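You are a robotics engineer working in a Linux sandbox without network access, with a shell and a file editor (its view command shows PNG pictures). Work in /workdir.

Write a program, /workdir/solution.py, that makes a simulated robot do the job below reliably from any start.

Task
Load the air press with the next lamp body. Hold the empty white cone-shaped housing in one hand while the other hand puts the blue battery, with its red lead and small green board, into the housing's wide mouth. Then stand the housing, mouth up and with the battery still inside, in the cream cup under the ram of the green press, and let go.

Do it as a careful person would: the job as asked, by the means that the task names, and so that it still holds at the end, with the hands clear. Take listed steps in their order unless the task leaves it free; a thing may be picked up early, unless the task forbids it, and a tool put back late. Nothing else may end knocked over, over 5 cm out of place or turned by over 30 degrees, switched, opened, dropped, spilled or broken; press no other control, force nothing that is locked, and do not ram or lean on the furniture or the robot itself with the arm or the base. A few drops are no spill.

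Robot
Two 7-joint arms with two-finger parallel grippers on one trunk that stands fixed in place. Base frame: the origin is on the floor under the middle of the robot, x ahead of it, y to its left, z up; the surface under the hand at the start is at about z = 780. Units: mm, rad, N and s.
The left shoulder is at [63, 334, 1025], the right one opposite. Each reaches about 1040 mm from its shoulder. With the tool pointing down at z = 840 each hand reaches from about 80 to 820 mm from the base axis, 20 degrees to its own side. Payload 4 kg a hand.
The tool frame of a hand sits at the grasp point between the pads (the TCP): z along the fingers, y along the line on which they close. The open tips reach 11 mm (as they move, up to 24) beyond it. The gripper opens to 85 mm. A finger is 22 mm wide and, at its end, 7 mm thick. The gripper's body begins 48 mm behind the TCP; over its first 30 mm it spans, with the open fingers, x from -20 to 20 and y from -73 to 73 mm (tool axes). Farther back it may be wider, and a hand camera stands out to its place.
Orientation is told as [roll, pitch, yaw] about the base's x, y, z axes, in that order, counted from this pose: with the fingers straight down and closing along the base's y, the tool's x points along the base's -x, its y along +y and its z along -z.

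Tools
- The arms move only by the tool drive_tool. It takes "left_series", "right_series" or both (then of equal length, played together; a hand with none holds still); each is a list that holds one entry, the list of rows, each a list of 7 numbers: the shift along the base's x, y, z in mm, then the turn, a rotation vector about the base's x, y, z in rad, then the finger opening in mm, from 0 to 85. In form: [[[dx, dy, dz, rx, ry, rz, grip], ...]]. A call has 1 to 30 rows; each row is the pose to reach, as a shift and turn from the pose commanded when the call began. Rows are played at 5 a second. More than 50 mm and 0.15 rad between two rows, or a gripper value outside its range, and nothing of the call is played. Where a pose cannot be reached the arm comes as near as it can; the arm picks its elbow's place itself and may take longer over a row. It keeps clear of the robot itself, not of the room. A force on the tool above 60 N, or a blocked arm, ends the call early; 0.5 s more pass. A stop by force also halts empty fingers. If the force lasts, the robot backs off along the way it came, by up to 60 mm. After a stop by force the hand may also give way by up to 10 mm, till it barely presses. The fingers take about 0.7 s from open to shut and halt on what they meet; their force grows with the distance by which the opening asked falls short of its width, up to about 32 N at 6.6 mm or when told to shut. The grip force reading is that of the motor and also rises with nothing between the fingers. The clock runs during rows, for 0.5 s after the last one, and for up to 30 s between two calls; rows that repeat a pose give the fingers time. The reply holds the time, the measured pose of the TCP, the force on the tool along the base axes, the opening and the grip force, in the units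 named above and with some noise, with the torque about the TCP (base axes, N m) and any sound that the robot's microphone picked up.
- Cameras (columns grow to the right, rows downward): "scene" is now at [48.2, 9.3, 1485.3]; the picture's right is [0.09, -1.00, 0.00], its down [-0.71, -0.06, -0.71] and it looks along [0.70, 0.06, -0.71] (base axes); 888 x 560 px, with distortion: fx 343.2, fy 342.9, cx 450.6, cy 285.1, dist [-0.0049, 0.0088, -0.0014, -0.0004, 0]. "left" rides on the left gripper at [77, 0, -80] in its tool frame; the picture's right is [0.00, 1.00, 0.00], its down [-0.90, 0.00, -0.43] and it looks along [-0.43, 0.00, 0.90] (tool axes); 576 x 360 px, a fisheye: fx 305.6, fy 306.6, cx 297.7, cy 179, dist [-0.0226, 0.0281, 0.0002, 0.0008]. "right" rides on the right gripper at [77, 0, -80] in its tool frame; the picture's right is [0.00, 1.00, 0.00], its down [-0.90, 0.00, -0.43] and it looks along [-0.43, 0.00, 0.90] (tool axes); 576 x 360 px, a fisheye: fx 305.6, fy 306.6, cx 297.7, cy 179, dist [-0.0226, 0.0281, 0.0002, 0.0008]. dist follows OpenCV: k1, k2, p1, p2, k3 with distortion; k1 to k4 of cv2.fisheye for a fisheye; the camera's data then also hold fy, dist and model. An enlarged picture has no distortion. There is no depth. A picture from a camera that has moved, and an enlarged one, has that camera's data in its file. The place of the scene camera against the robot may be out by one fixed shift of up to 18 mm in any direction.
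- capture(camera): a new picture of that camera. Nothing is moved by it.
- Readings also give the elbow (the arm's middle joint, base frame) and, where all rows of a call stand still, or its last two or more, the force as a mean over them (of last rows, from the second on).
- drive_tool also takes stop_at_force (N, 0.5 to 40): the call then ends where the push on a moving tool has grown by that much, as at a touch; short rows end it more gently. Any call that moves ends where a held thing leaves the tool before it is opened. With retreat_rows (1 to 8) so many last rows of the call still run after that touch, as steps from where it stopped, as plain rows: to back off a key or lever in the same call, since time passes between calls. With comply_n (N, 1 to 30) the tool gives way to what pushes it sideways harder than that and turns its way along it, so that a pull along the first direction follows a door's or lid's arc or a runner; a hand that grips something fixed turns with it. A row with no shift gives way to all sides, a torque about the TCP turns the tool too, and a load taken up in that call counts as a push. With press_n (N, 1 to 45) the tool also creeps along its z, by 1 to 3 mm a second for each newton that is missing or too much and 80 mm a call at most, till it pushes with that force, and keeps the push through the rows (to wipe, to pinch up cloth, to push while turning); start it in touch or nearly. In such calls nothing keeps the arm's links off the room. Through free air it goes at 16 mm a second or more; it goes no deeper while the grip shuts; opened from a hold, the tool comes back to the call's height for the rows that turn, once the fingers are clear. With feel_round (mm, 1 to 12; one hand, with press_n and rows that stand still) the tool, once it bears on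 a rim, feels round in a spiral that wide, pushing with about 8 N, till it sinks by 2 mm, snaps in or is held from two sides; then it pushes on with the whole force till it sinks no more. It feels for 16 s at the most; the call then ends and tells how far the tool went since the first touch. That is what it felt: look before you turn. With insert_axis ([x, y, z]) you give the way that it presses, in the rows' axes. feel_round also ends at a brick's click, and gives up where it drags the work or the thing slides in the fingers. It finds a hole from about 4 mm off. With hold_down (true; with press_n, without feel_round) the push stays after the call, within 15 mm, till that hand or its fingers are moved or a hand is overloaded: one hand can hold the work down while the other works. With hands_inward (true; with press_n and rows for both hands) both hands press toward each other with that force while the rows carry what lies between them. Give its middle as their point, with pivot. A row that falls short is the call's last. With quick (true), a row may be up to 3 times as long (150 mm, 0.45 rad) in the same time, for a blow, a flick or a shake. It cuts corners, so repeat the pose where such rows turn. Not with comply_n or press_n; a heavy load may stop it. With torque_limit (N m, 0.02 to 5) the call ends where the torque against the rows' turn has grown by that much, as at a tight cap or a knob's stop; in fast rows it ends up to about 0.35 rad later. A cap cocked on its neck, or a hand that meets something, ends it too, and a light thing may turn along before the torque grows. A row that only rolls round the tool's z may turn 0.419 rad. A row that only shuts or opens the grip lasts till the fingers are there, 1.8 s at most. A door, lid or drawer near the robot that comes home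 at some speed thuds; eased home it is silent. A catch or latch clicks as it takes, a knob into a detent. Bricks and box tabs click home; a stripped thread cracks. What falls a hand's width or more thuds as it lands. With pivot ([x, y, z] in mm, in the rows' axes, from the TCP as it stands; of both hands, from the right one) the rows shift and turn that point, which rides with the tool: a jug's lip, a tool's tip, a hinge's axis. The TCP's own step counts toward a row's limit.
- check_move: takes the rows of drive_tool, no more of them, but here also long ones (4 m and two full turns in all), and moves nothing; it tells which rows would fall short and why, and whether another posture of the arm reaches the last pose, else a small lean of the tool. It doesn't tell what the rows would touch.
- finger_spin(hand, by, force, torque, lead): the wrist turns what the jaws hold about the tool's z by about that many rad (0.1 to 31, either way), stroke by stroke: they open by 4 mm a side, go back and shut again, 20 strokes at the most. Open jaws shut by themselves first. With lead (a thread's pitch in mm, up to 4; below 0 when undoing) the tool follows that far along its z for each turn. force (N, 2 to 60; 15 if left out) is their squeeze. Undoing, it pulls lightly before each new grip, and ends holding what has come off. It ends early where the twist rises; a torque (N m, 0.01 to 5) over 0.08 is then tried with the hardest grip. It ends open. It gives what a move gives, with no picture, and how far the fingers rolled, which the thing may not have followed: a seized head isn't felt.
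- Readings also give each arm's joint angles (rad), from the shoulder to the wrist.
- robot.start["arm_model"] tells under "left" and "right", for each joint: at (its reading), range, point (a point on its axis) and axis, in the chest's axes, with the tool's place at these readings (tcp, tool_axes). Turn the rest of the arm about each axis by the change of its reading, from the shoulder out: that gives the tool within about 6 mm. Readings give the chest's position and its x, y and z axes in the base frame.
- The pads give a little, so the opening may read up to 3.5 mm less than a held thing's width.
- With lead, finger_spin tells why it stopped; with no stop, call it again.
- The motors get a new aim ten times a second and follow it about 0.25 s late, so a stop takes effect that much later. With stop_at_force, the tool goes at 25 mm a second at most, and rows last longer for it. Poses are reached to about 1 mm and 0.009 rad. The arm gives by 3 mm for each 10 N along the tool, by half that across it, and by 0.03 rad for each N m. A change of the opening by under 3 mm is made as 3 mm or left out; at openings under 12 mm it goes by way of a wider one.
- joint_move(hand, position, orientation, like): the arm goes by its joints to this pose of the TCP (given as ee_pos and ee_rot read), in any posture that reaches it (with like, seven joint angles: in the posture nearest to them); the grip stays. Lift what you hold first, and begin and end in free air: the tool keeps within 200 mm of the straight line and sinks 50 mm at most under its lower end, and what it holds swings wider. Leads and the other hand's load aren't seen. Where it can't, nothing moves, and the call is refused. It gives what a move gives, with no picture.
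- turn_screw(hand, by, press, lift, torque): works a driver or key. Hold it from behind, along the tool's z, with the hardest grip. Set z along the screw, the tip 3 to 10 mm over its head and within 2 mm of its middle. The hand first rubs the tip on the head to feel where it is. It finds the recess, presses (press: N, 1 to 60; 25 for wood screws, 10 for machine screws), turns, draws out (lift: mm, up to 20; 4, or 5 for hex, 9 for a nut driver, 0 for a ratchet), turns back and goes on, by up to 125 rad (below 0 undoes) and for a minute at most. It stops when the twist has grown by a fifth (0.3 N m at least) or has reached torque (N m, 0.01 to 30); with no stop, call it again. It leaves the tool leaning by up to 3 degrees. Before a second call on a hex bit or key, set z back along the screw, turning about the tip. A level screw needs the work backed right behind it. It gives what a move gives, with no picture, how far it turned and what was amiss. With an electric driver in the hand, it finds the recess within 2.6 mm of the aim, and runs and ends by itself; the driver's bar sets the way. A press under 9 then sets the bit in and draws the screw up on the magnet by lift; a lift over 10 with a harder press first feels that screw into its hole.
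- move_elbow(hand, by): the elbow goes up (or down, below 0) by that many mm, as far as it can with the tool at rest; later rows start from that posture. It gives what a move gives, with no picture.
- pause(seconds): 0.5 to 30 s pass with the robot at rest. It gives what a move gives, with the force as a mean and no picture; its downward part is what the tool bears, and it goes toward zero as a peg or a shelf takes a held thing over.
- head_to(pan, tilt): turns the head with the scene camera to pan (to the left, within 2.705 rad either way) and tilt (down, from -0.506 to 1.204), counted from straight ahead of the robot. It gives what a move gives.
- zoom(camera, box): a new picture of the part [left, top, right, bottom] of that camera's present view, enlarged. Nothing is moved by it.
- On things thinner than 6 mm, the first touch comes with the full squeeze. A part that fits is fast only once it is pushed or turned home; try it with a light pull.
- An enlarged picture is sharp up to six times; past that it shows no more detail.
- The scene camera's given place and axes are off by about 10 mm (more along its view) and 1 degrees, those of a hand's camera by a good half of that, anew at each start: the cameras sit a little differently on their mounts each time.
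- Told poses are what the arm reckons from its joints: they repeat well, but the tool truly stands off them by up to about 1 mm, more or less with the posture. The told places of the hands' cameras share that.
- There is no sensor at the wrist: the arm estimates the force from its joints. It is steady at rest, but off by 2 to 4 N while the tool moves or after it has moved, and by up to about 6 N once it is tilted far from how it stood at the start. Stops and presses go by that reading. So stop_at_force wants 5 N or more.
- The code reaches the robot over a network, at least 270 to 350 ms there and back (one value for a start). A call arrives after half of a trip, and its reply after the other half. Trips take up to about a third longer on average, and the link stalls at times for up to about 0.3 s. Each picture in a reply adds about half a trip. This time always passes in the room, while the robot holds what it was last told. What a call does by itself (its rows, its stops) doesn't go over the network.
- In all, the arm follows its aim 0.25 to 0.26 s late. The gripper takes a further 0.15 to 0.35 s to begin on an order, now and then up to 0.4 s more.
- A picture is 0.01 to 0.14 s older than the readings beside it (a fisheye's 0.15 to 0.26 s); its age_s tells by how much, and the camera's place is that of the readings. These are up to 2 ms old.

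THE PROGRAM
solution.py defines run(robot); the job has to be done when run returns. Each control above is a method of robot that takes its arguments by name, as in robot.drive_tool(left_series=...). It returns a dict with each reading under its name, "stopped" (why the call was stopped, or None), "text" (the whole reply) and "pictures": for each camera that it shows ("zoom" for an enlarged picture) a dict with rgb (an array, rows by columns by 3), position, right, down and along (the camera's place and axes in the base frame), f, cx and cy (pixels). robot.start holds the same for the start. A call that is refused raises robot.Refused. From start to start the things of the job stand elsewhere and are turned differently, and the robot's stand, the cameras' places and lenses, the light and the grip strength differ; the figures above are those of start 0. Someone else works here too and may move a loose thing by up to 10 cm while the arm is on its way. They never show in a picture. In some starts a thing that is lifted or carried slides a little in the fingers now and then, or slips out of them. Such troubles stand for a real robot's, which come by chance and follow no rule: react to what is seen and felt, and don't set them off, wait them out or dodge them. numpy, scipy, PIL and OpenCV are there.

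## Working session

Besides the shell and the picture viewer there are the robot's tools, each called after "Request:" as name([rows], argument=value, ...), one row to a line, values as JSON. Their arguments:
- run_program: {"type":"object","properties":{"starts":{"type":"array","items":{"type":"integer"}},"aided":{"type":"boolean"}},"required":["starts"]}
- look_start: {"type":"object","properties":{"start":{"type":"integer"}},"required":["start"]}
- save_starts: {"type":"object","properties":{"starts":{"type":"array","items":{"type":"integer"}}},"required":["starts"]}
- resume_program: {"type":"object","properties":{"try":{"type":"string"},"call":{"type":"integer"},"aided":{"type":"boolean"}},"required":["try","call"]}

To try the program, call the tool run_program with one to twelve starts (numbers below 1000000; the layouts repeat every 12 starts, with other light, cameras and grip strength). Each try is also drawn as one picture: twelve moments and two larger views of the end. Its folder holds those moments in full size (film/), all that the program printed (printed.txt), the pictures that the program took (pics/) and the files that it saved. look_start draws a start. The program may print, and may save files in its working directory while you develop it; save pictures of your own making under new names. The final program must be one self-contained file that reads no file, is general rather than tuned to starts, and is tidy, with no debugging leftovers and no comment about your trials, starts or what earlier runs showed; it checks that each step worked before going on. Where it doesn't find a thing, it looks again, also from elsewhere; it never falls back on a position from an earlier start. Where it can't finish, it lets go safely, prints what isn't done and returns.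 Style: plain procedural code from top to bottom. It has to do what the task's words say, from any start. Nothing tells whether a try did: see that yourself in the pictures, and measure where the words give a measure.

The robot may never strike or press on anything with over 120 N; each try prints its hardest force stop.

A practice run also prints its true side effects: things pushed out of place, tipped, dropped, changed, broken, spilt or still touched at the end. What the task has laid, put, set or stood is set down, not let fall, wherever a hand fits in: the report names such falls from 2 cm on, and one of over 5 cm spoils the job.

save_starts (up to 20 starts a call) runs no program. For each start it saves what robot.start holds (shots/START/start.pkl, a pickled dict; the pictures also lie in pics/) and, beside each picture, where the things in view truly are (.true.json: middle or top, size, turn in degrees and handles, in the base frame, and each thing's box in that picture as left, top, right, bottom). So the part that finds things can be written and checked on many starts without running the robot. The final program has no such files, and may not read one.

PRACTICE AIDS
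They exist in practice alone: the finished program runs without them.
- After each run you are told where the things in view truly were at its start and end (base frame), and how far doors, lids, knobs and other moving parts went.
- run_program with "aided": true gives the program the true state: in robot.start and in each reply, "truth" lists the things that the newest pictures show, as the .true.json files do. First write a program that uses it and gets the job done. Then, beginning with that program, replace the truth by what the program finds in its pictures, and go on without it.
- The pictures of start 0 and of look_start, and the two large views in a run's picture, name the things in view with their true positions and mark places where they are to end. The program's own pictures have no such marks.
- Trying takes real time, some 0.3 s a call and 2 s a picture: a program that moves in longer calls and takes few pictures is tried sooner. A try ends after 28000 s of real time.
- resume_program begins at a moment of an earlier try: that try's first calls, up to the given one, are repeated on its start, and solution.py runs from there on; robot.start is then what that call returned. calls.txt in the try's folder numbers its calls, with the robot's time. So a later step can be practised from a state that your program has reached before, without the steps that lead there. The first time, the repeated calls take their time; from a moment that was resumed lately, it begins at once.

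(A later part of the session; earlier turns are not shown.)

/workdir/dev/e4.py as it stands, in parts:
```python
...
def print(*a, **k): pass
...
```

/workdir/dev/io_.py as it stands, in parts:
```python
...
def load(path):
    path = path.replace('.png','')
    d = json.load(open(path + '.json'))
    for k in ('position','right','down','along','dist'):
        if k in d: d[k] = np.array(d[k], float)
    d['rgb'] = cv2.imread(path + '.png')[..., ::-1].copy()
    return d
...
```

```bash
cd /workdir && sed -n 328,500p dev/main.py
```

```text
    drive(rig, hand, [[0, 0, 0, 0, 0, 0, float(width)]] * 2)


def swing(rig, hand, place, axes):
    """Go by the joints to a pose, in the arm's working posture."""
    orientation = Rotation.from_matrix(axes @ TOOL_AT_ZERO).as_euler("xyz").tolist()
    rig["now"].update(rig["robot"].joint_move(hand=hand, position=place.tolist(), orientation=orientation,
                                              like=POSTURE[hand]))


def travel(rig, hand, place, axes):
    """Go to a pose over the top of what stands on the bench. Tells whether the hand got there."""
    tcp, now = tool(rig, hand)
    shift, turn = way_to(rig, hand, place, axes)
    if np.linalg.norm(shift[:2]) > 60 or np.linalg.norm(turn) > 0.3:
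        if tcp[2] < TRAVEL_HEIGHT - 5:
            move(rig, hand, nearest_in_reach(hand, np.r_[tcp[:2], TRAVEL_HEIGHT], now))
        above = nearest_in_reach(hand, np.r_[place[:2], max(place[2], TRAVEL_HEIGHT)], axes)
        if np.linalg.norm(turn) > 1.2 or not move(rig, hand, above, axes, step=35):
            swing(rig, hand, above, axes)
    return move(rig, hand, place, axes)


def span(hand, place, axes):
    return np.linalg.norm(place - WRIST * axes[:, 2] - SHOULDER[hand])


def in_reach(hand, place, axes):
    return SPAN[0] < span(hand, place, axes) < SPAN[1] and place[0] - WRIST * axes[0, 2] > 200


def nearest_in_reach(hand, place, axes):
    """The place, drawn level toward the shoulder if the arm is too short for it."""
    for _ in range(40):
        if span(hand, place, axes) > SPAN[1] - 15:
            place = place + 5 * unit((SHOULDER[hand] - place) * [1, 1, 0])
    return place


def stand_by(rig, hand, number=0):
    """Take a hand to one of the places where it is out of the way and overlooks the bench."""
    if hand == "right":
        place, heading, dip = [((420, -300, 220), 1.0, 0.5), ((450, -120, 260), 1.2, 0.7)][number]
        axes = side_axes(UP, level(heading), dip)
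    else:
        place, axes = [(450, 300, 280), (520, 120, 300)][number], end_axes(UP, level(MEETING_HEADING))
    travel(rig, hand, np.add(place, TABLE * UP), axes)


def holds(rig, thing):
    hand = thing["hand"]
    return rig["grip"][hand] == thing["shut"] and thing["held"][0] < rig["now"][hand + "_width"] < thing["held"][1]


# ---------------------------------------------------------------- looking

def measure_mount(rig, hand, pic):
    """Note how far a hand's camera sits off its told place, from where it sees its own open fingers."""
    tcp, axes = tool(rig, hand)
    view = (pic, shade(pic, "any"))

    def outline(place, _, eye):
        return pad_outline(place, axes, eye)

    shifts = grid((15, 1.5), (15, 1.5), (18, 2)) @ np.array([pic["right"], pic["down"], pic["along"]])
    _, place, _ = scan(view, outline, [(tcp, UP)], shifts, 0.7)
    place, _, support = fit([view], outline, place, UP, reaches=(1.5, 1, 1))
    if support > 0.65:
        rig["mount"][hand].append((tcp - place) @ axes)


def corrected(rig, camera, pic):
    pic = dict(pic, **{key: np.array(pic[key], float) for key in ("position", "right", "down", "along")})
    if rig["mount"].get(camera):
        pic["position"] += tool(rig, camera)[1] @ np.median(rig["mount"][camera], 0)
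    return pic


def picture(rig, camera):
    pic = rig["robot"].capture(camera=camera)["pictures"][camera]
    if camera != "scene" and rig["now"][camera + "_width"] > OPEN - 1:
        measure_mount(rig, camera, pic)
    return corrected(rig, camera, pic)


def close_up(rig, camera, pic, centre, radius):
    """An enlarged picture of what lies within a radius of a point."""
    rows, columns = pic["rgb"].shape[:2]
    half = np.clip(pic["f"] * radius / np.linalg.norm(centre - pic["position"]), 20, rows / 2 - 1)
    u, v = np.clip(project(pic, centre), half, [columns - half, rows - half])
    box = [int(u - half), int(v - half), int(u + half), int(v + half)]
    return corrected(rig, camera, rig["robot"].zoom(camera=camera, box=box)["pictures"]["zoom"])


def at_height(pic, place, height):
    """The point at this height that the camera sees in line with a place."""
    eye = pic["position"]
    return eye + (place - eye) * (height - eye[2]) / (place[2] - eye[2])


def resting_poses(thing, middle, count):
    """The thing about this middle: standing, then lying in count directions."""
    slope, height = thing["lying"]
    poses = [(np.r_[middle[:2], TABLE], UP)]
    for heading in np.arange(count) * 2 * np.pi / count:
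        axis = np.cos(slope) * level(heading) + np.sin(slope) * UP
        poses.append((np.r_[middle[:2] - axis[:2] * thing["height"] / 2, TABLE + height], axis))
    return poses


def match(pic, thing, middle):
    """The thing's pose on the bench near this middle, if the picture bears one out."""
    view, outline = (pic, shade(pic, thing["shade"])), outline_of(thing)
    standing, *lying = resting_poses(thing, middle, 24)
    best = None
    for poses, tilt, bonus in (([standing], 1e-4, 0.1), (lying, 0.1, 0.0)):
        _, foot, axis = scan(view, outline, poses, grid((30, 3), (30, 3), (0, 1)), 2.5)
        place, axis, support = fit([view], outline, foot, axis, tilt, (5, 3, 2, 1.2))
        right_size = abs(place[2] - foot[2]) < 5 + 0.06 * np.linalg.norm(place - pic["position"])
        if support > thing["support"] and right_size and (best is None or support + bonus > best[0]):
            axis = unit(axis * [1, 1, 0]) * np.hypot(*poses[0][1][:2]) + poses[0][1][2] * UP
            best = (support + bonus, at_height(pic, place, foot[2]), axis)
    return best and best[1:]


def board_of(pic, foot, axis):
    """The battery's pose with its top end the right way round, and the way that its board faces."""
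    red, white = shade(pic, "red", 3), np.log(shade(pic, "white", 3))
    ends = [(foot, axis)] + [(foot + BATTERY["height"] * axis, -axis)] * int(axis[2] < 0.5)
    best = None
    for foot, axis in ends:
        u, v = across(axis)
        for angle in np.arange(0, 2 * np.pi, 0.05):
            board = np.cos(angle) * u + np.sin(angle) * v
            frame = np.array([board, np.cross(axis, board), axis])
            score = (sample(red, project(pic, foot + LEAD @ frame)).mean()
                     + sample(white, project(pic, foot + PLUG @ frame)).mean())
            if best is None or score > best[0]:
                best = (score, foot, axis, board)
    return best[1:]


def sight(rig, camera, thing, near=None):
    """Look for a thing on the bench with one camera; give its foot, its axis and the battery's board, or None."""
    pic = picture(rig, camera)
    view = (pic, shade(pic, thing["shade"]))
    spots = patches(pic, thing["shade"], TABLE + 0.6 * thing["height"], thing["patch"])
    if near is not None:
        spots = [spot for spot in spots if np.linalg.norm((spot - near)[:2]) < 170]
    shifts = grid((44, 4), (44, 4), (0, 1))
    guesses = [scan(view, outline_of(thing), resting_poses(thing, spot, 12), shifts, 3) for spot in spots[:14]]
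    for score, foot, axis in sorted(guesses, key=lambda guess: -guess[0])[:3]:
        if score > 0.35:
            middle = foot + axis * thing["height"] / 2
            zoomed = close_up(rig, camera, pic, middle, 65)
            pose = match(zoomed, thing, at_height(pic, middle, TABLE + thing["height"] / 2))
            if pose:
                return board_of(zoomed, *pose) if thing is BATTERY else (*pose, None)
    return None


def find(rig, thing):
    """Look for a thing all over the bench, from one place after another."""
    for number, pan in enumerate((-0.1, 0.4, -0.6)):
        if number:
            stand_by(rig, thing["hand"], number % 2)
        rig["robot"].head_to(pan=pan, tilt=0.8)
        seen = sight(rig, "scene", thing) or sight(rig, thing["hand"], thing)
        if seen:
            return seen
    raise Stuck("the %s was not found" % thing["name"])
```

```bash
cd /workdir && grep -v "fit#" runs/008_start23/log.txt | cut -c1-260 | head -130
```

```text
  #1 12s joint left [450.0, 299.5, 1059.9] w85.0 g0.1 F[-1.7, -0.2, -0.7] q-0.3 0.3 -0.2 1.6 -0.3 1.4 -1.2   | f[480.0, -150.0, 816.0] t0 b[650.0, 50.0, 812.0] t0
  #2 13s drive left [450.2, 300.6, 1059.9] w85.0 g0.0 F[-1.6, 0.2, -0.7] q-0.3 0.3 -0.2 1.6 -0.3 1.4 -1.2   | f[480.0, -150.0, 816.0] t0 b[650.0, 50.0, 812.0] t0
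  #3 22s joint right [420.0, -300.3, 999.6] w85.0 g0.0 F[0.5, 1.8, -1.9] q-0.7 0.3 0.1 2.3 2.0 -1.2 -0.5   | f[480.0, -150.0, 816.0] t0 b[650.0, 50.0, 812.0] t0
  #4 24s drive right [420.5, -299.4, 1000.8] w85.0 g0.0 F[0.2, 1.4, -1.6] q-0.7 0.3 0.1 2.3 2.0 -1.2 -0.5   | f[480.0, -150.0, 816.0] t0 b[650.0, 50.0, 812.0] t0
cup_near#7 (scene, [587.5 -278.8 904.0], 220) -> [743.9 -394.4 904.0]
  #8 30s drive right [612.1, -443.3, 982.5] w85.0 g0.1 F[-0.5, 1.9, -2.1] q-0.7 0.7 -0.0 2.2 1.1 -1.3 -0.2   | f[480.0, -150.0, 816.0] t0 b[650.0, 50.0, 812.0] t0
  #9 31s drive right [612.3, -441.5, 984.6] w85.0 g0.1 F[0.5, 1.4, -1.8] q-0.7 0.7 -0.0 2.2 1.1 -1.3 -0.2   | f[480.0, -150.0, 816.0] t0 b[650.0, 50.0, 812.0] t0
cup_near#11 (right, [743.9 -394.4 904.0], 60) -> [725.9 -396.2 906.3]
  #12 34s drive right [683.6, -411.2, 948.6] w85.0 g0.0 F[0.1, 1.5, -0.4] q-0.6 0.8 -0.1 2.1 0.9 -1.2 -0.2   | f[480.0, -150.0, 816.0] t0 b[650.0, 50.0, 812.0] t0
cup_near#14 (right, [725.9 -396.2 906.3], 15) -> [725.5 -396.1 905.9]
  #15 37s drive right [612.1, -443.3, 984.6] w85.0 g0.0 F[0.6, 0.5, -1.8] q-0.7 0.7 -0.0 2.2 1.1 -1.3 -0.2   | f[480.0, -150.0, 816.0] t0 b[650.0, 50.0, 812.0] t0
  #16 40s drive right [419.8, -299.9, 999.3] w85.0 g0.1 F[0.4, 2.2, -2.2] q-0.7 0.3 0.0 2.3 2.0 -1.2 -0.5   | f[480.0, -150.0, 816.0] t0 b[650.0, 50.0, 812.0] t0
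  #17 41s drive right [420.1, -300.0, 1000.4] w85.0 g0.0 F[0.6, 2.1, -2.8] q-0.7 0.3 0.0 2.3 2.0 -1.2 -0.5   | f[480.0, -150.0, 816.0] t0 b[650.0, 50.0, 812.0] t0
  #18 42s drive left [450.1, 299.5, 1059.7] w85.0 g0.1 F[-1.0, -0.9, -0.1] q-0.3 0.3 -0.2 1.6 -0.3 1.4 -1.2   | f[480.0, -150.0, 816.0] t0 b[650.0, 50.0, 812.0] t0
sight#21 (scene, housing) -> ([501.7 -148.7 780.0], [0.000 0.000 1.000], None)
  #22 48s drive right [453.7, -223.3, 979.6] w85.0 g0.0 F[0.9, 2.0, -2.5] q-0.7 0.7 -0.1 2.4 1.6 -1.3 -0.0   | f[480.0, -150.0, 816.0] t0 b[650.0, 50.0, 812.0] t0
  #23 50s drive right [453.6, -224.6, 913.8] w85.0 g0.1 F[0.3, 3.1, -3.8] q-0.7 0.9 -0.1 2.4 1.6 -1.3 0.2   | f[480.0, -150.0, 816.0] t0 b[650.0, 50.0, 812.0] t0
sight#25 (right, housing, [501.7 -148.7 780.0]) -> ([480.1 -150.3 780.0], [0.000 0.000 1.000], None)
  #26 53s drive right [452.8, -197.0, 852.7] w85.0 g0.0 F[-0.3, 4.2, -2.5] q-0.6 1.1 -0.1 2.3 1.5 -1.3 0.4   | f[480.0, -150.0, 816.0] t0 b[650.0, 50.0, 812.0] t0
sight#28 (right, housing, [480.1 -150.3 780.0]) -> ([480.0 -151.1 780.0], [0.000 0.000 1.000], None)
  #29 58s drive right [480.1, -150.7, 842.8] w85.0 g0.1 F[0.4, 2.4, -2.7] q-0.5 1.2 -0.2 2.3 1.3 -1.3 0.4   | f[480.0, -150.0, 816.0] t0 b[650.0, 50.0, 812.0] t0
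sight#31 (right, housing, [480.0 -151.1 780.0]) -> ([479.7 -150.8 780.0], [0.000 0.000 1.000], None)
approach#31 (housing, ([501.7 -148.7 780.0], [0.000 0.000 1.000], None)) -> (True, ([479.7 -150.8 780.0], [0.000 0.000 1.000], None))
  #32 62s drive right [480.0, -150.4, 843.5] w62.0 g24.4 F[0.8, 1.4, -2.2] q-0.5 1.2 -0.2 2.3 1.3 -1.3 0.4   | f[481.0, -149.0, 816.0] t1 b[650.0, 50.0, 812.0] t0
  #33 64s drive right [479.9, -150.6, 873.1] w62.0 g25.0 F[1.4, 2.3, -2.3] q-0.5 1.1 -0.2 2.3 1.3 -1.3 0.3   | f[481.0, -149.0, 846.0] t1 b[650.0, 50.0, 812.0] t0
  #34 66s drive right [449.6, 0.3, 873.9] w62.0 g24.0 F[-0.4, 2.1, -3.1] q-0.2 1.1 -0.3 2.1 1.4 -1.1 0.1   | f[450.0, 2.0, 846.0] t1 b[650.0, 50.0, 812.0] t0
see_rim#36 ([449.5 -0.2 882.4], [0.003 -0.003 1.000]) -> ([450.0 4.6 808.6], [0.012 -0.026 1.000], False)
sight#39 (scene, battery) -> ([673.7 48.5 780.0], [0.000 0.000 1.000], [-0.129 -0.992 0.000])
  #40 74s drive left [678.8, 92.3, 980.6] w85.0 g0.0 F[-1.6, -0.6, 0.3] q0.2 0.9 -0.1 0.7 -0.2 1.5 -1.7   | f[451.0, 2.0, 846.0] t1 b[650.0, 50.0, 812.0] t0
  #41 75s drive left [680.1, 92.4, 963.0] w85.0 g0.0 F[-0.7, 0.1, 0.6] q0.2 0.9 -0.1 0.7 -0.2 1.4 -1.7   | f[451.0, 2.0, 846.0] t1 b[650.0, 50.0, 812.0] t0
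sight#43 (left, battery, [673.7 48.5 780.0]) -> ([650.4 50.4 780.0], [0.000 0.000 1.000], [-0.030 -1.000 0.000])
  #44 78s drive left [650.7, 73.1, 900.9] w85.0 g0.1 F[-0.3, -1.0, 0.2] q0.2 0.9 -0.2 1.1 -0.2 1.1 -1.7   | f[451.0, 2.0, 846.0] t1 b[650.0, 50.0, 812.0] t0
sight#46 (left, battery, [650.4 50.4 780.0]) -> ([650.4 50.3 780.0], [0.000 0.000 1.000], [0.020 -1.000 0.000])
  #47 83s drive left [650.5, 52.6, 850.4] w48.4 g0.0 F[-1.0, 0.0, 0.3] q0.2 0.9 -0.2 1.1 -0.2 1.0 -1.8   | f[451.0, 2.0, 846.0] t1 b[650.0, 50.0, 812.0] t0
sight#49 (left, battery, [650.4 50.3 780.0]) -> ([650.6 50.0 780.0], [0.000 0.000 1.000], [0.020 -1.000 0.000])
approach#49 (battery, ([673.7 48.5 780.0], [0.000 0.000 1.000], [-0.129 -0.992 0.000])) -> (True, ([650.6 50.0 780.0], [0.000 0.000 1.000], [0.020 -1.000 0.000]))
  #50 86s drive left [650.4, 52.5, 850.5] w18.3 g43.3 F[-0.4, 0.0, 0.9] q0.2 0.9 -0.2 1.1 -0.2 1.0 -1.8   | f[451.0, 2.0, 846.0] t1 b[650.0, 50.0, 813.0] t0
  #51 88s drive left [649.9, 52.6, 880.2] w18.3 g42.9 F[-1.1, -0.9, -2.1] q0.2 0.9 -0.1 1.1 -0.2 1.1 -1.8   | f[451.0, 2.0, 846.0] t1 b[650.0, 50.0, 842.0] t0
  #52 89s drive right [448.6, -2.7, 875.0] w62.0 g24.9 F[1.0, 2.9, -2.8] q-0.2 1.0 -0.3 2.1 1.4 -1.1 0.1   | f[449.0, -1.0, 848.0] t2 b[650.0, 50.0, 842.0] t0
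  #53 91s drive left [650.2, 52.8, 979.9] w18.3 g42.5 F[-1.4, -0.8, -2.5] q0.2 0.8 -0.1 0.9 -0.2 1.3 -1.9   | f[449.0, -1.0, 847.0] t2 b[650.0, 50.0, 942.0] t0
  #54 93s drive left [460.3, 91.9, 980.1] w18.3 g42.7 F[-1.2, -1.0, -1.5] q0.1 0.4 -0.2 1.7 -0.3 1.0 -1.7   | f[449.0, -1.0, 847.0] t2 b[460.0, 89.0, 942.0] t0
  #55 94s drive left [461.7, 91.3, 967.3] w18.3 g42.7 F[-0.2, 0.6, 0.5] q0.1 0.4 -0.2 1.7 -0.3 1.0 -1.6   | f[449.0, -1.0, 848.0] t2 b[461.0, 89.0, 930.0] t0
see_rim#57 ([449.7 -0.1 881.7], [-0.003 0.001 1.000]) -> ([448.7 0.1 809.6], [-0.004 0.002 1.000], False)
  #58 97s drive right [449.5, -2.8, 876.2] w62.0 g24.7 F[2.0, 3.2, -3.9] q-0.2 1.0 -0.3 2.1 1.4 -1.1 0.1   | f[450.0, -1.0, 848.0] t2 b[461.0, 89.0, 930.0] t0
  #59 98s drive left [450.2, 2.3, 967.8] w18.3 g43.0 F[-0.2, -0.1, -0.9] q0.3 0.5 -0.2 1.6 -0.3 1.0 -1.9   | f[450.0, -1.0, 849.0] t2 b[449.0, 0.0, 930.0] t0
check_battery#63 () -> True
  #64 102s drive left [450.6, 1.0, 968.2] w18.3 g43.2 F[-1.1, -0.7, -0.9] q0.4 0.5 -0.2 1.6 -0.2 1.0 -1.9   | f[450.0, -1.0, 848.0] t2 b[451.0, 0.0, 930.0] t2
room_below#64 () -> 78.57
  #65 106s drive left [450.3, 0.3, 891.8] w17.9 g42.4 F[0.4, -0.9, 0.0] q0.4 0.6 -0.2 1.7 -0.2 0.8 -1.9 STOP stopped in row 16 (left hand): the force on the tool changed by as much as was asked; the commanded pose now lies on the row's line, as far along as th
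  #66 108s drive left [450.5, 1.4, 891.8] w22.6 g0.1 F[0.0, -0.2, -0.5] q0.4 0.6 -0.2 1.7 -0.2 0.8 -1.9   | f[450.0, -2.0, 846.0] t2 b[451.0, -6.0, 851.0] t10
  #67 110s drive left [450.5, 1.2, 967.8] w22.6 g0.0 F[-1.8, -0.5, -0.3] q0.4 0.5 -0.2 1.6 -0.2 1.0 -1.9   | f[450.0, -2.0, 846.0] t2 b[451.0, -6.0, 851.0] t10
  #68 113s drive left [467.9, 151.3, 987.7] w22.6 g0.0 F[-1.7, -0.9, -0.8] q0.1 0.4 -0.2 1.7 -0.3 1.1 -1.6   | f[450.0, -2.0, 846.0] t2 b[451.0, -6.0, 851.0] t10
see_rim#70 ([449.8 -0.2 880.3], [-0.004 0.002 1.000]) -> ([450.2 -0.2 808.3], [-0.003 -0.000 1.000], True)
load_battery#70 () -> True
  #71 116s drive left [449.7, 300.2, 1059.4] w22.6 g0.1 F[-1.3, -0.6, 0.2] q-0.2 0.3 -0.1 1.6 -0.3 1.4 -1.2   | f[450.0, -1.0, 846.0] t2 b[451.0, -6.0, 851.0] t10
  #72 117s drive left [450.6, 299.5, 1060.1] w22.6 g0.0 F[-1.4, -0.1, 0.3] q-0.2 0.3 -0.1 1.6 -0.3 1.4 -1.2   | f[450.0, -2.0, 846.0] t2 b[451.0, -6.0, 851.0] t10
  #73 120s drive right [498.0, -134.2, 985.6] w62.0 g24.6 F[-0.5, 1.8, -3.6] q-0.4 0.8 -0.2 2.0 1.8 -1.3 -0.4   | f[498.0, -133.0, 958.0] t2 b[499.0, -137.0, 963.0] t10
  #74 123s drive right [609.9, -438.5, 985.1] w60.5 g19.1 F[0.3, 1.9, -2.7] q-0.7 0.7 -0.1 2.2 1.1 -1.2 -0.2   | f[609.0, -438.0, 956.0] t5 b[606.0, -443.0, 960.0] t15
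  #75 125s drive right [676.5, -413.1, 984.8] w60.5 g19.4 F[0.7, 0.3, -3.1] q-0.6 0.7 -0.1 2.1 1.0 -1.1 -0.2   | f[678.0, -412.0, 956.0] t9 b[674.0, -417.0, 959.0] t19
see_rim#77 ([679.1 -412.0 991.4], [0.003 -0.002 1.000]) -> ([684.8 -409.1 920.3], [-0.166 -0.082 0.983], True)
  #78 129s drive right [727.5, -394.9, 983.9] w60.5 g19.3 F[1.1, 0.7, -2.0] q-0.5 0.7 -0.1 1.9 1.0 -0.7 -0.5   | f[725.0, -396.0, 955.0] t1 b[722.0, -401.0, 959.0] t11
see_rim#80 ([725.0 -396.2 990.8], [-0.004 0.001 1.000]) -> None
  #81 132s drive right [727.6, -394.7, 995.4] w60.5 g19.8 F[0.9, 0.7, -2.0] q-0.5 0.6 -0.1 1.9 1.1 -0.7 -0.5   | f[725.0, -396.0, 966.0] t1 b[723.0, -402.0, 970.0] t11
see_rim#83 ([725.1 -396.0 1002.3], [-0.004 0.000 1.000]) -> None
  #84 135s drive right [727.3, -395.7, 1005.6] w60.5 g18.8 F[-0.9, 0.4, -2.7] q-0.5 0.6 -0.2 1.9 1.1 -0.7 -0.5   | f[725.0, -397.0, 977.0] t1 b[723.0, -403.0, 980.0] t11
  #85 138s drive right [480.0, -150.1, 979.5] w60.5 g19.0 F[-1.0, 2.2, -3.2] q-0.5 0.7 -0.3 2.4 1.4 -1.2 0.0   | f[480.0, -148.0, 951.0] t17 b[483.0, -155.0, 953.0] t27
  #86 140s drive right [479.8, -149.9, 873.4] w60.5 g18.7 F[0.2, 2.4, -2.0] q-0.5 1.1 -0.2 2.4 1.3 -1.3 0.3   | f[480.0, -149.0, 845.0] t16 b[482.0, -155.0, 847.0] t26
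  #87 144s drive right [480.5, -150.5, 845.8] w60.5 g18.7 F[0.1, 2.7, 1.3] q-0.5 1.2 -0.2 2.3 1.3 -1.3 0.4   | f[481.0, -150.0, 818.0] t19 b[483.0, -156.0, 820.0] t29
  #88 146s drive right [480.5, -150.6, 845.9] w85.0 g0.1 F[0.1, 2.4, -2.1] q-0.5 1.2 -0.2 2.3 1.3 -1.3 0.4   | f[468.0, -172.0, 805.0] t68 b[466.0, -178.0, 801.0] t77
  #89 148s drive right [446.5, -210.5, 856.7] w85.0 g0.1 F[0.7, 3.8, -2.8] q-0.6 1.1 -0.1 2.4 1.6 -1.3 0.3   | f[469.0, -175.0, 802.0] t74 b[466.0, -180.0, 798.0] t83
put_back#89 (housing) -> None
  #90 152s drive right [609.8, -438.7, 985.7] w85.0 g0.0 F[0.4, 0.9, -2.6] q-0.8 0.7 -0.1 2.2 1.1 -1.2 -0.2   | f[469.0, -175.0, 802.0] t74 b[466.0, -180.0, 798.0] t83
stand_in_cup#90 ([725.5 -396.1 905.9]) -> False
  #91 153s drive left [449.7, 300.0, 1060.1] w22.6 g0.0 F[-0.2, -1.3, -0.1] q-0.3 0.3 -0.1 1.6 -0.3 1.4 -1.2   | f[469.0, -175.0, 802.0] t74 b[466.0, -180.0, 798.0] t83
sight#94 (scene, housing) -> ([506.4 -143.6 791.8], [-0.451 -0.842 0.296], None)
  #95 164s joint right [458.9, -232.8, 979.8] w85.0 g0.2 F[2.2, 0.4, -0.7] q1.1 0.8 1.5 1.7 2.5 -1.5 1.5   | f[469.0, -175.0, 802.0] t74 b[466.0, -180.0, 798.0] t83
  #96 165s drive right [457.9, -234.3, 916.9] w85.0 g0.2 F[0.1, 0.6, 0.2] q1.1 0.8 1.4 1.8 2.4 -1.3 1.6   | f[469.0, -175.0, 802.0] t74 b[466.0, -180.0, 798.0] t83
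sight#98 (right, housing, [506.4 -143.6 791.8]) -> None
approach#98 (housing, ([506.4 -143.6 791.8], [-0.451 -0.842 0.296], None)) -> (False, None)
sight#103 (scene, housing) -> None
sight#107 (right, housing) -> None
  #108 179s drive right [457.8, -233.2, 980.1] w85.0 g0.1 F[1.0, 0.9, -0.6] q1.1 0.8 1.5 1.7 2.5 -1.5 1.5   | f[469.0, -175.0, 802.0] t74 b[466.0, -180.0, 798.0] t83
  #109 188s joint right [450.2, -120.1, 1040.0] w85.0 g0.1 F[1.4, 2.0, -1.3] q0.6 0.2 0.8 2.1 1.9 -1.1 -1.1   | f[469.0, -175.0, 802.0] t74 b[466.0, -180.0, 798.0] t83
  #110 189s drive right [450.1, -120.0, 1039.8] w85.0 g0.0 F[0.5, 2.3, -1.6] q0.6 0.2 0.8 2.1 1.9 -1.0 -1.1   | f[469.0, -175.0, 802.0] t74 b[466.0, -180.0, 798.0] t83
sight#113 (scene, housing) -> ([502.0 -136.2 791.8], [-0.451 -0.842 0.296], None)
  #114 202s joint right [453.7, -225.7, 980.0] w85.0 g0.0 F[0.3, 0.4, -0.8] q1.2 0.8 1.5 1.7 2.5 -1.5 1.5   | f[469.0, -175.0, 802.0] t74 b[466.0, -180.0, 798.0] t83
  #115 204s drive right [454.1, -226.6, 916.3] w85.0 g0.1 F[1.0, 0.5, -0.6] q1.1 0.8 1.4 1.8 2.4 -1.3 1.5   | f[469.0, -175.0, 802.0] t74 b[466.0, -180.0, 798.0] t83
sight#118 (right, housing, [502.0 -136.2 791.8]) -> None
approach#118 (housing, ([502.0 -136.2 791.8], [-0.451 -0.842 0.296], None)) -> (False, None)
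sight#121 (scene, housing) -> ([506.2 -143.7 791.8], [-0.451 -0.842 0.296], None)
  #122 212s drive right [458.2, -232.7, 916.6] w85.0 g0.1 F[0.9, 1.2, 0.3] q1.1 0.8 1.4 1.8 2.4 -1.3 1.6   | f[469.0, -175.0, 802.0] t74 b[466.0, -180.0, 798.0] t83
sight#125 (right, housing, [506.2 -143.7 791.8]) -> None
approach#125 (housing, ([506.2 -143.7 791.8], [-0.451 -0.842 0.296], None)) -> (False, None)
sight#130 (scene, housing) -> None
sight#134 (right, housing) -> None
  #135 227s drive right [457.9, -233.5, 980.3] w85.0 g0.1 F[0.5, -0.1, -0.9] q1.1 0.8 1.5 1.7 2.5 -1.5 1.5   | f[469.0, -175.0, 802.0] t74 b[466.0, -180.0, 798.0] t83
  #136 236s joint right [450.2, -119.3, 1039.5] w85.0 g0.0 F[0.8, 1.5, -1.8] q0.6 0.2 0.7 2.1 1.9 -1.1 -1.1   | f[469.0, -175.0, 802.0] t74 b[466.0, -180.0, 798.0] t83
  #137 237s drive right [449.6, -120.4, 1040.9] w85.0 g0.2 F[0.5, 2.1, -1.5] q0.6 0.2 0.7 2.1 1.9 -1.1 -1.1   | f[469.0, -175.0, 802.0] t74 b[466.0, -180.0, 798.0] t83
sight#140 (scene, housing) -> ([502.0 -136.3 791.8], [-0.451 -0.842 0.296], None)
  #141 250s joint right [454.2, -225.9, 979.9] w85.0 g0.2 F[1.2, -0.1, -0.4] q1.2 0.8 1.5 1.7 2.5 -1.5 1.5   | f[469.0, -175.0, 802.0] t74 b[466.0, -180.0, 798.0] t83
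  #142 251s drive right [453.8, -226.6, 916.6] w85.0 g0.1 F[1.1, 0.2, 1.2] q1.1 0.8 1.4 1.8 2.4 -1.3 1.6   | f[469.0, -175.0, 802.0] t74 b[466.0, -180.0, 798.0] t83
sight#144 (right, housing, [502.0 -136.3 791.8]) -> None
approach#144 (housing, ([502.0 -136.3 791.8], [-0.451 -0.842 0.296], None)) -> (False, None)
sight#147 (scene, housing) -> ([506.4 -143.6 791.8], [-0.451 -0.842 0.296], None)
  #148 259s drive right [458.8, -232.5, 916.5] w85.0 g0.0 F[1.0, 0.5, -0.7] q1.1 0.8 1.4 1.8 2.4 -1.3 1.6   | f[469.0, -175.0, 802.0] t74 b[466.0, -180.0, 798.0] t83
sight#151 (right, housing, [506.4 -143.6 791.8]) -> None
approach#151 (housing, ([506.4 -143.6 791.8], [-0.451 -0.842 0.296], None)) -> (False, None)
sight#156 (scene, housing) -> None
sight#160 (right, housing) -> None
  #161 274s drive right [458.2, -232.3, 980.3] w85.0 g0.1 F[1.1, 0.1, -0.1] q1.1 0.8 1.5 1.7 2.5 -1.5 1.5   | f[469.0, -175.0, 802.0] t74 b[466.0, -180.0, 798.0] t83
  #162 282s joint right [450.4, -120.1, 1040.1] w85.0 g0.1 F[1.0, 1.7, -2.4] q0.6 0.2 0.7 2.1 1.9 -1.1 -1.1   | f[469.0, -175.0, 802.0] t74 b[466.0, -180.0, 798.0] t83
  #163 283s drive right [449.2, -119.8, 1039.4] w85.0 g0.1 F[0.9, 1.4, -2.0] q0.6 0.2 0.7 2.1 1.9 -1.0 -1.1   | f[469.0, -175.0, 802.0] t74 b[466.0, -180.0, 798.0] t83
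sight#166 (scene, housing) -> ([502.0 -136.2 791.8], [-0.451 -0.842 0.296], None)
  #167 296s joint right [454.3, -225.6, 980.1] w85.0 g0.1 F[0.5, 0.4, -1.2] q1.2 0.8 1.5 1.7 2.5 -1.5 1.5   | f[469.0, -175.0, 802.0] t74 b[466.0, -180.0, 798.0] t83
  #168 298s drive right [453.5, -226.2, 916.4] w85.0 g0.1 F[1.5, 0.3, -0.1] q1.1 0.8 1.4 1.8 2.4 -1.3 1.6   | f[469.0, -175.0, 802.0] t74 b[466.0, -180.0, 798.0] t83
sight#170 (right, housing, [502.0 -136.2 791.8]) -> None
approach#170 (housing, ([502.0 -136.2 791.8], [-0.451 -0.842 0.296], None)) -> (False, None)
sight#173 (scene, housing) -> ([506.2 -143.7 791.8], [-0.450 -0.843 0.296], None)
  #174 306s drive right [458.8, -233.2, 916.2] w85.0 g0.0 F[1.9, -0.5, -0.3] q1.1 0.8 1.4 1.8 2.4 -1.3 1.6   | f[469.0, -175.0, 802.0] t74 b[466.0, -180.0, 798.0] t83
sight#177 (right, housing, [506.2 -143.7 791.8]) -> None
approach#177 (housing, ([506.2 -143.7 791.8], [-0.450 -0.843 0.296], None)) -> (False, None)
```

```bash
cd /workdir && cat > dev/t8.py <<'E'
import pickle,glob,sys,numpy as np
for d in sorted(glob.glob('runs/00[678]_*')):
    L=pickle.load(open(d+'/log.pkl','rb')); out=[]; last=None
    for n,kw,r in L:
        T={t['name']:t for t in r.get('truth',[])}
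        if 'right_width' in r and 50<r['right_width']<70 and 'fitted housing' in T:
            s=(round(r['right_width']*2)/2, T['fitted housing'].get('tilt'))
            if s!=last: out.append('%s/t%s(g%.0f)'%(*s,r['right_grasp_force'])); last=s
    print(d[5:], ' '.join(out)[:230])
E
python dev/t8.py
```

```text
006_start1 63.0/t0(g17) 63.0/t1(g18) 63.0/t0(g18) 63.0/t1(g18) 63.0/t0(g17) 62.5/t0(g18) 63.0/t0(g18) 63.0/t1(g18) 63.0/t0(g18)
006_start10 63.0/t1(g22) 63.0/t0(g22) 62.5/t0(g21) 63.0/t0(g22) 63.0/t1(g22) 63.0/t0(g22)
006_start11 62.5/t1(g21) 62.5/t2(g22) 62.0/t2(g22) 62.5/t2(g22) 62.5/t1(g22)
006_start12 63.0/t0(g22) 63.0/t2(g18) 62.5/t3(g18) 62.5/t1(g18)
006_start2 63.0/t0(g18) 61.5/t1(g15) 61.5/t0(g15)
006_start3 63.0/t2(g22) 63.0/t1(g22)
006_start4 63.0/t1(g22) 63.0/t0(g22) 62.5/t0(g21) 63.0/t0(g22) 63.0/t1(g21)
006_start5 63.0/t0(g18) 63.0/t1(g17) 63.0/t0(g18)
006_start6 63.0/t1(g19) 63.0/t0(g20) 62.5/t0(g19) 63.0/t0(g19) 63.0/t1(g20)
006_start7 63.0/t1(g23) 62.5/t1(g22) 63.0/t1(g22) 63.0/t0(g22) 63.0/t1(g23)
006_start8 62.5/t0(g20)
006_start9 63.0/t1(g18) 63.0/t2(g17) 62.0/t2(g14)
007_start1 63.0/t1(g17) 63.0/t0(g17)
007_start11 62.5/t2(g22) 62.5/t3(g23)
007_start3 63.0/t2(g22) 63.0/t1(g22)
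007_start4 63.0/t0(g22) 63.0/t1(g22)
007_start7 63.0/t1(g22)
007_start8 62.5/t1(g19) 63.0/t1(g18)
008_start20 
008_start21 63.0/t1(g21) 63.0/t0(g21) 63.0/t1(g21)
008_start23 62.0/t1(g24) 62.0/t2(g25) 60.5/t5(g19) 60.5/t9(g19) 60.5/t1(g19) 60.5/t17(g19) 60.5/t16(g19) 60.5/t19(g19)
```

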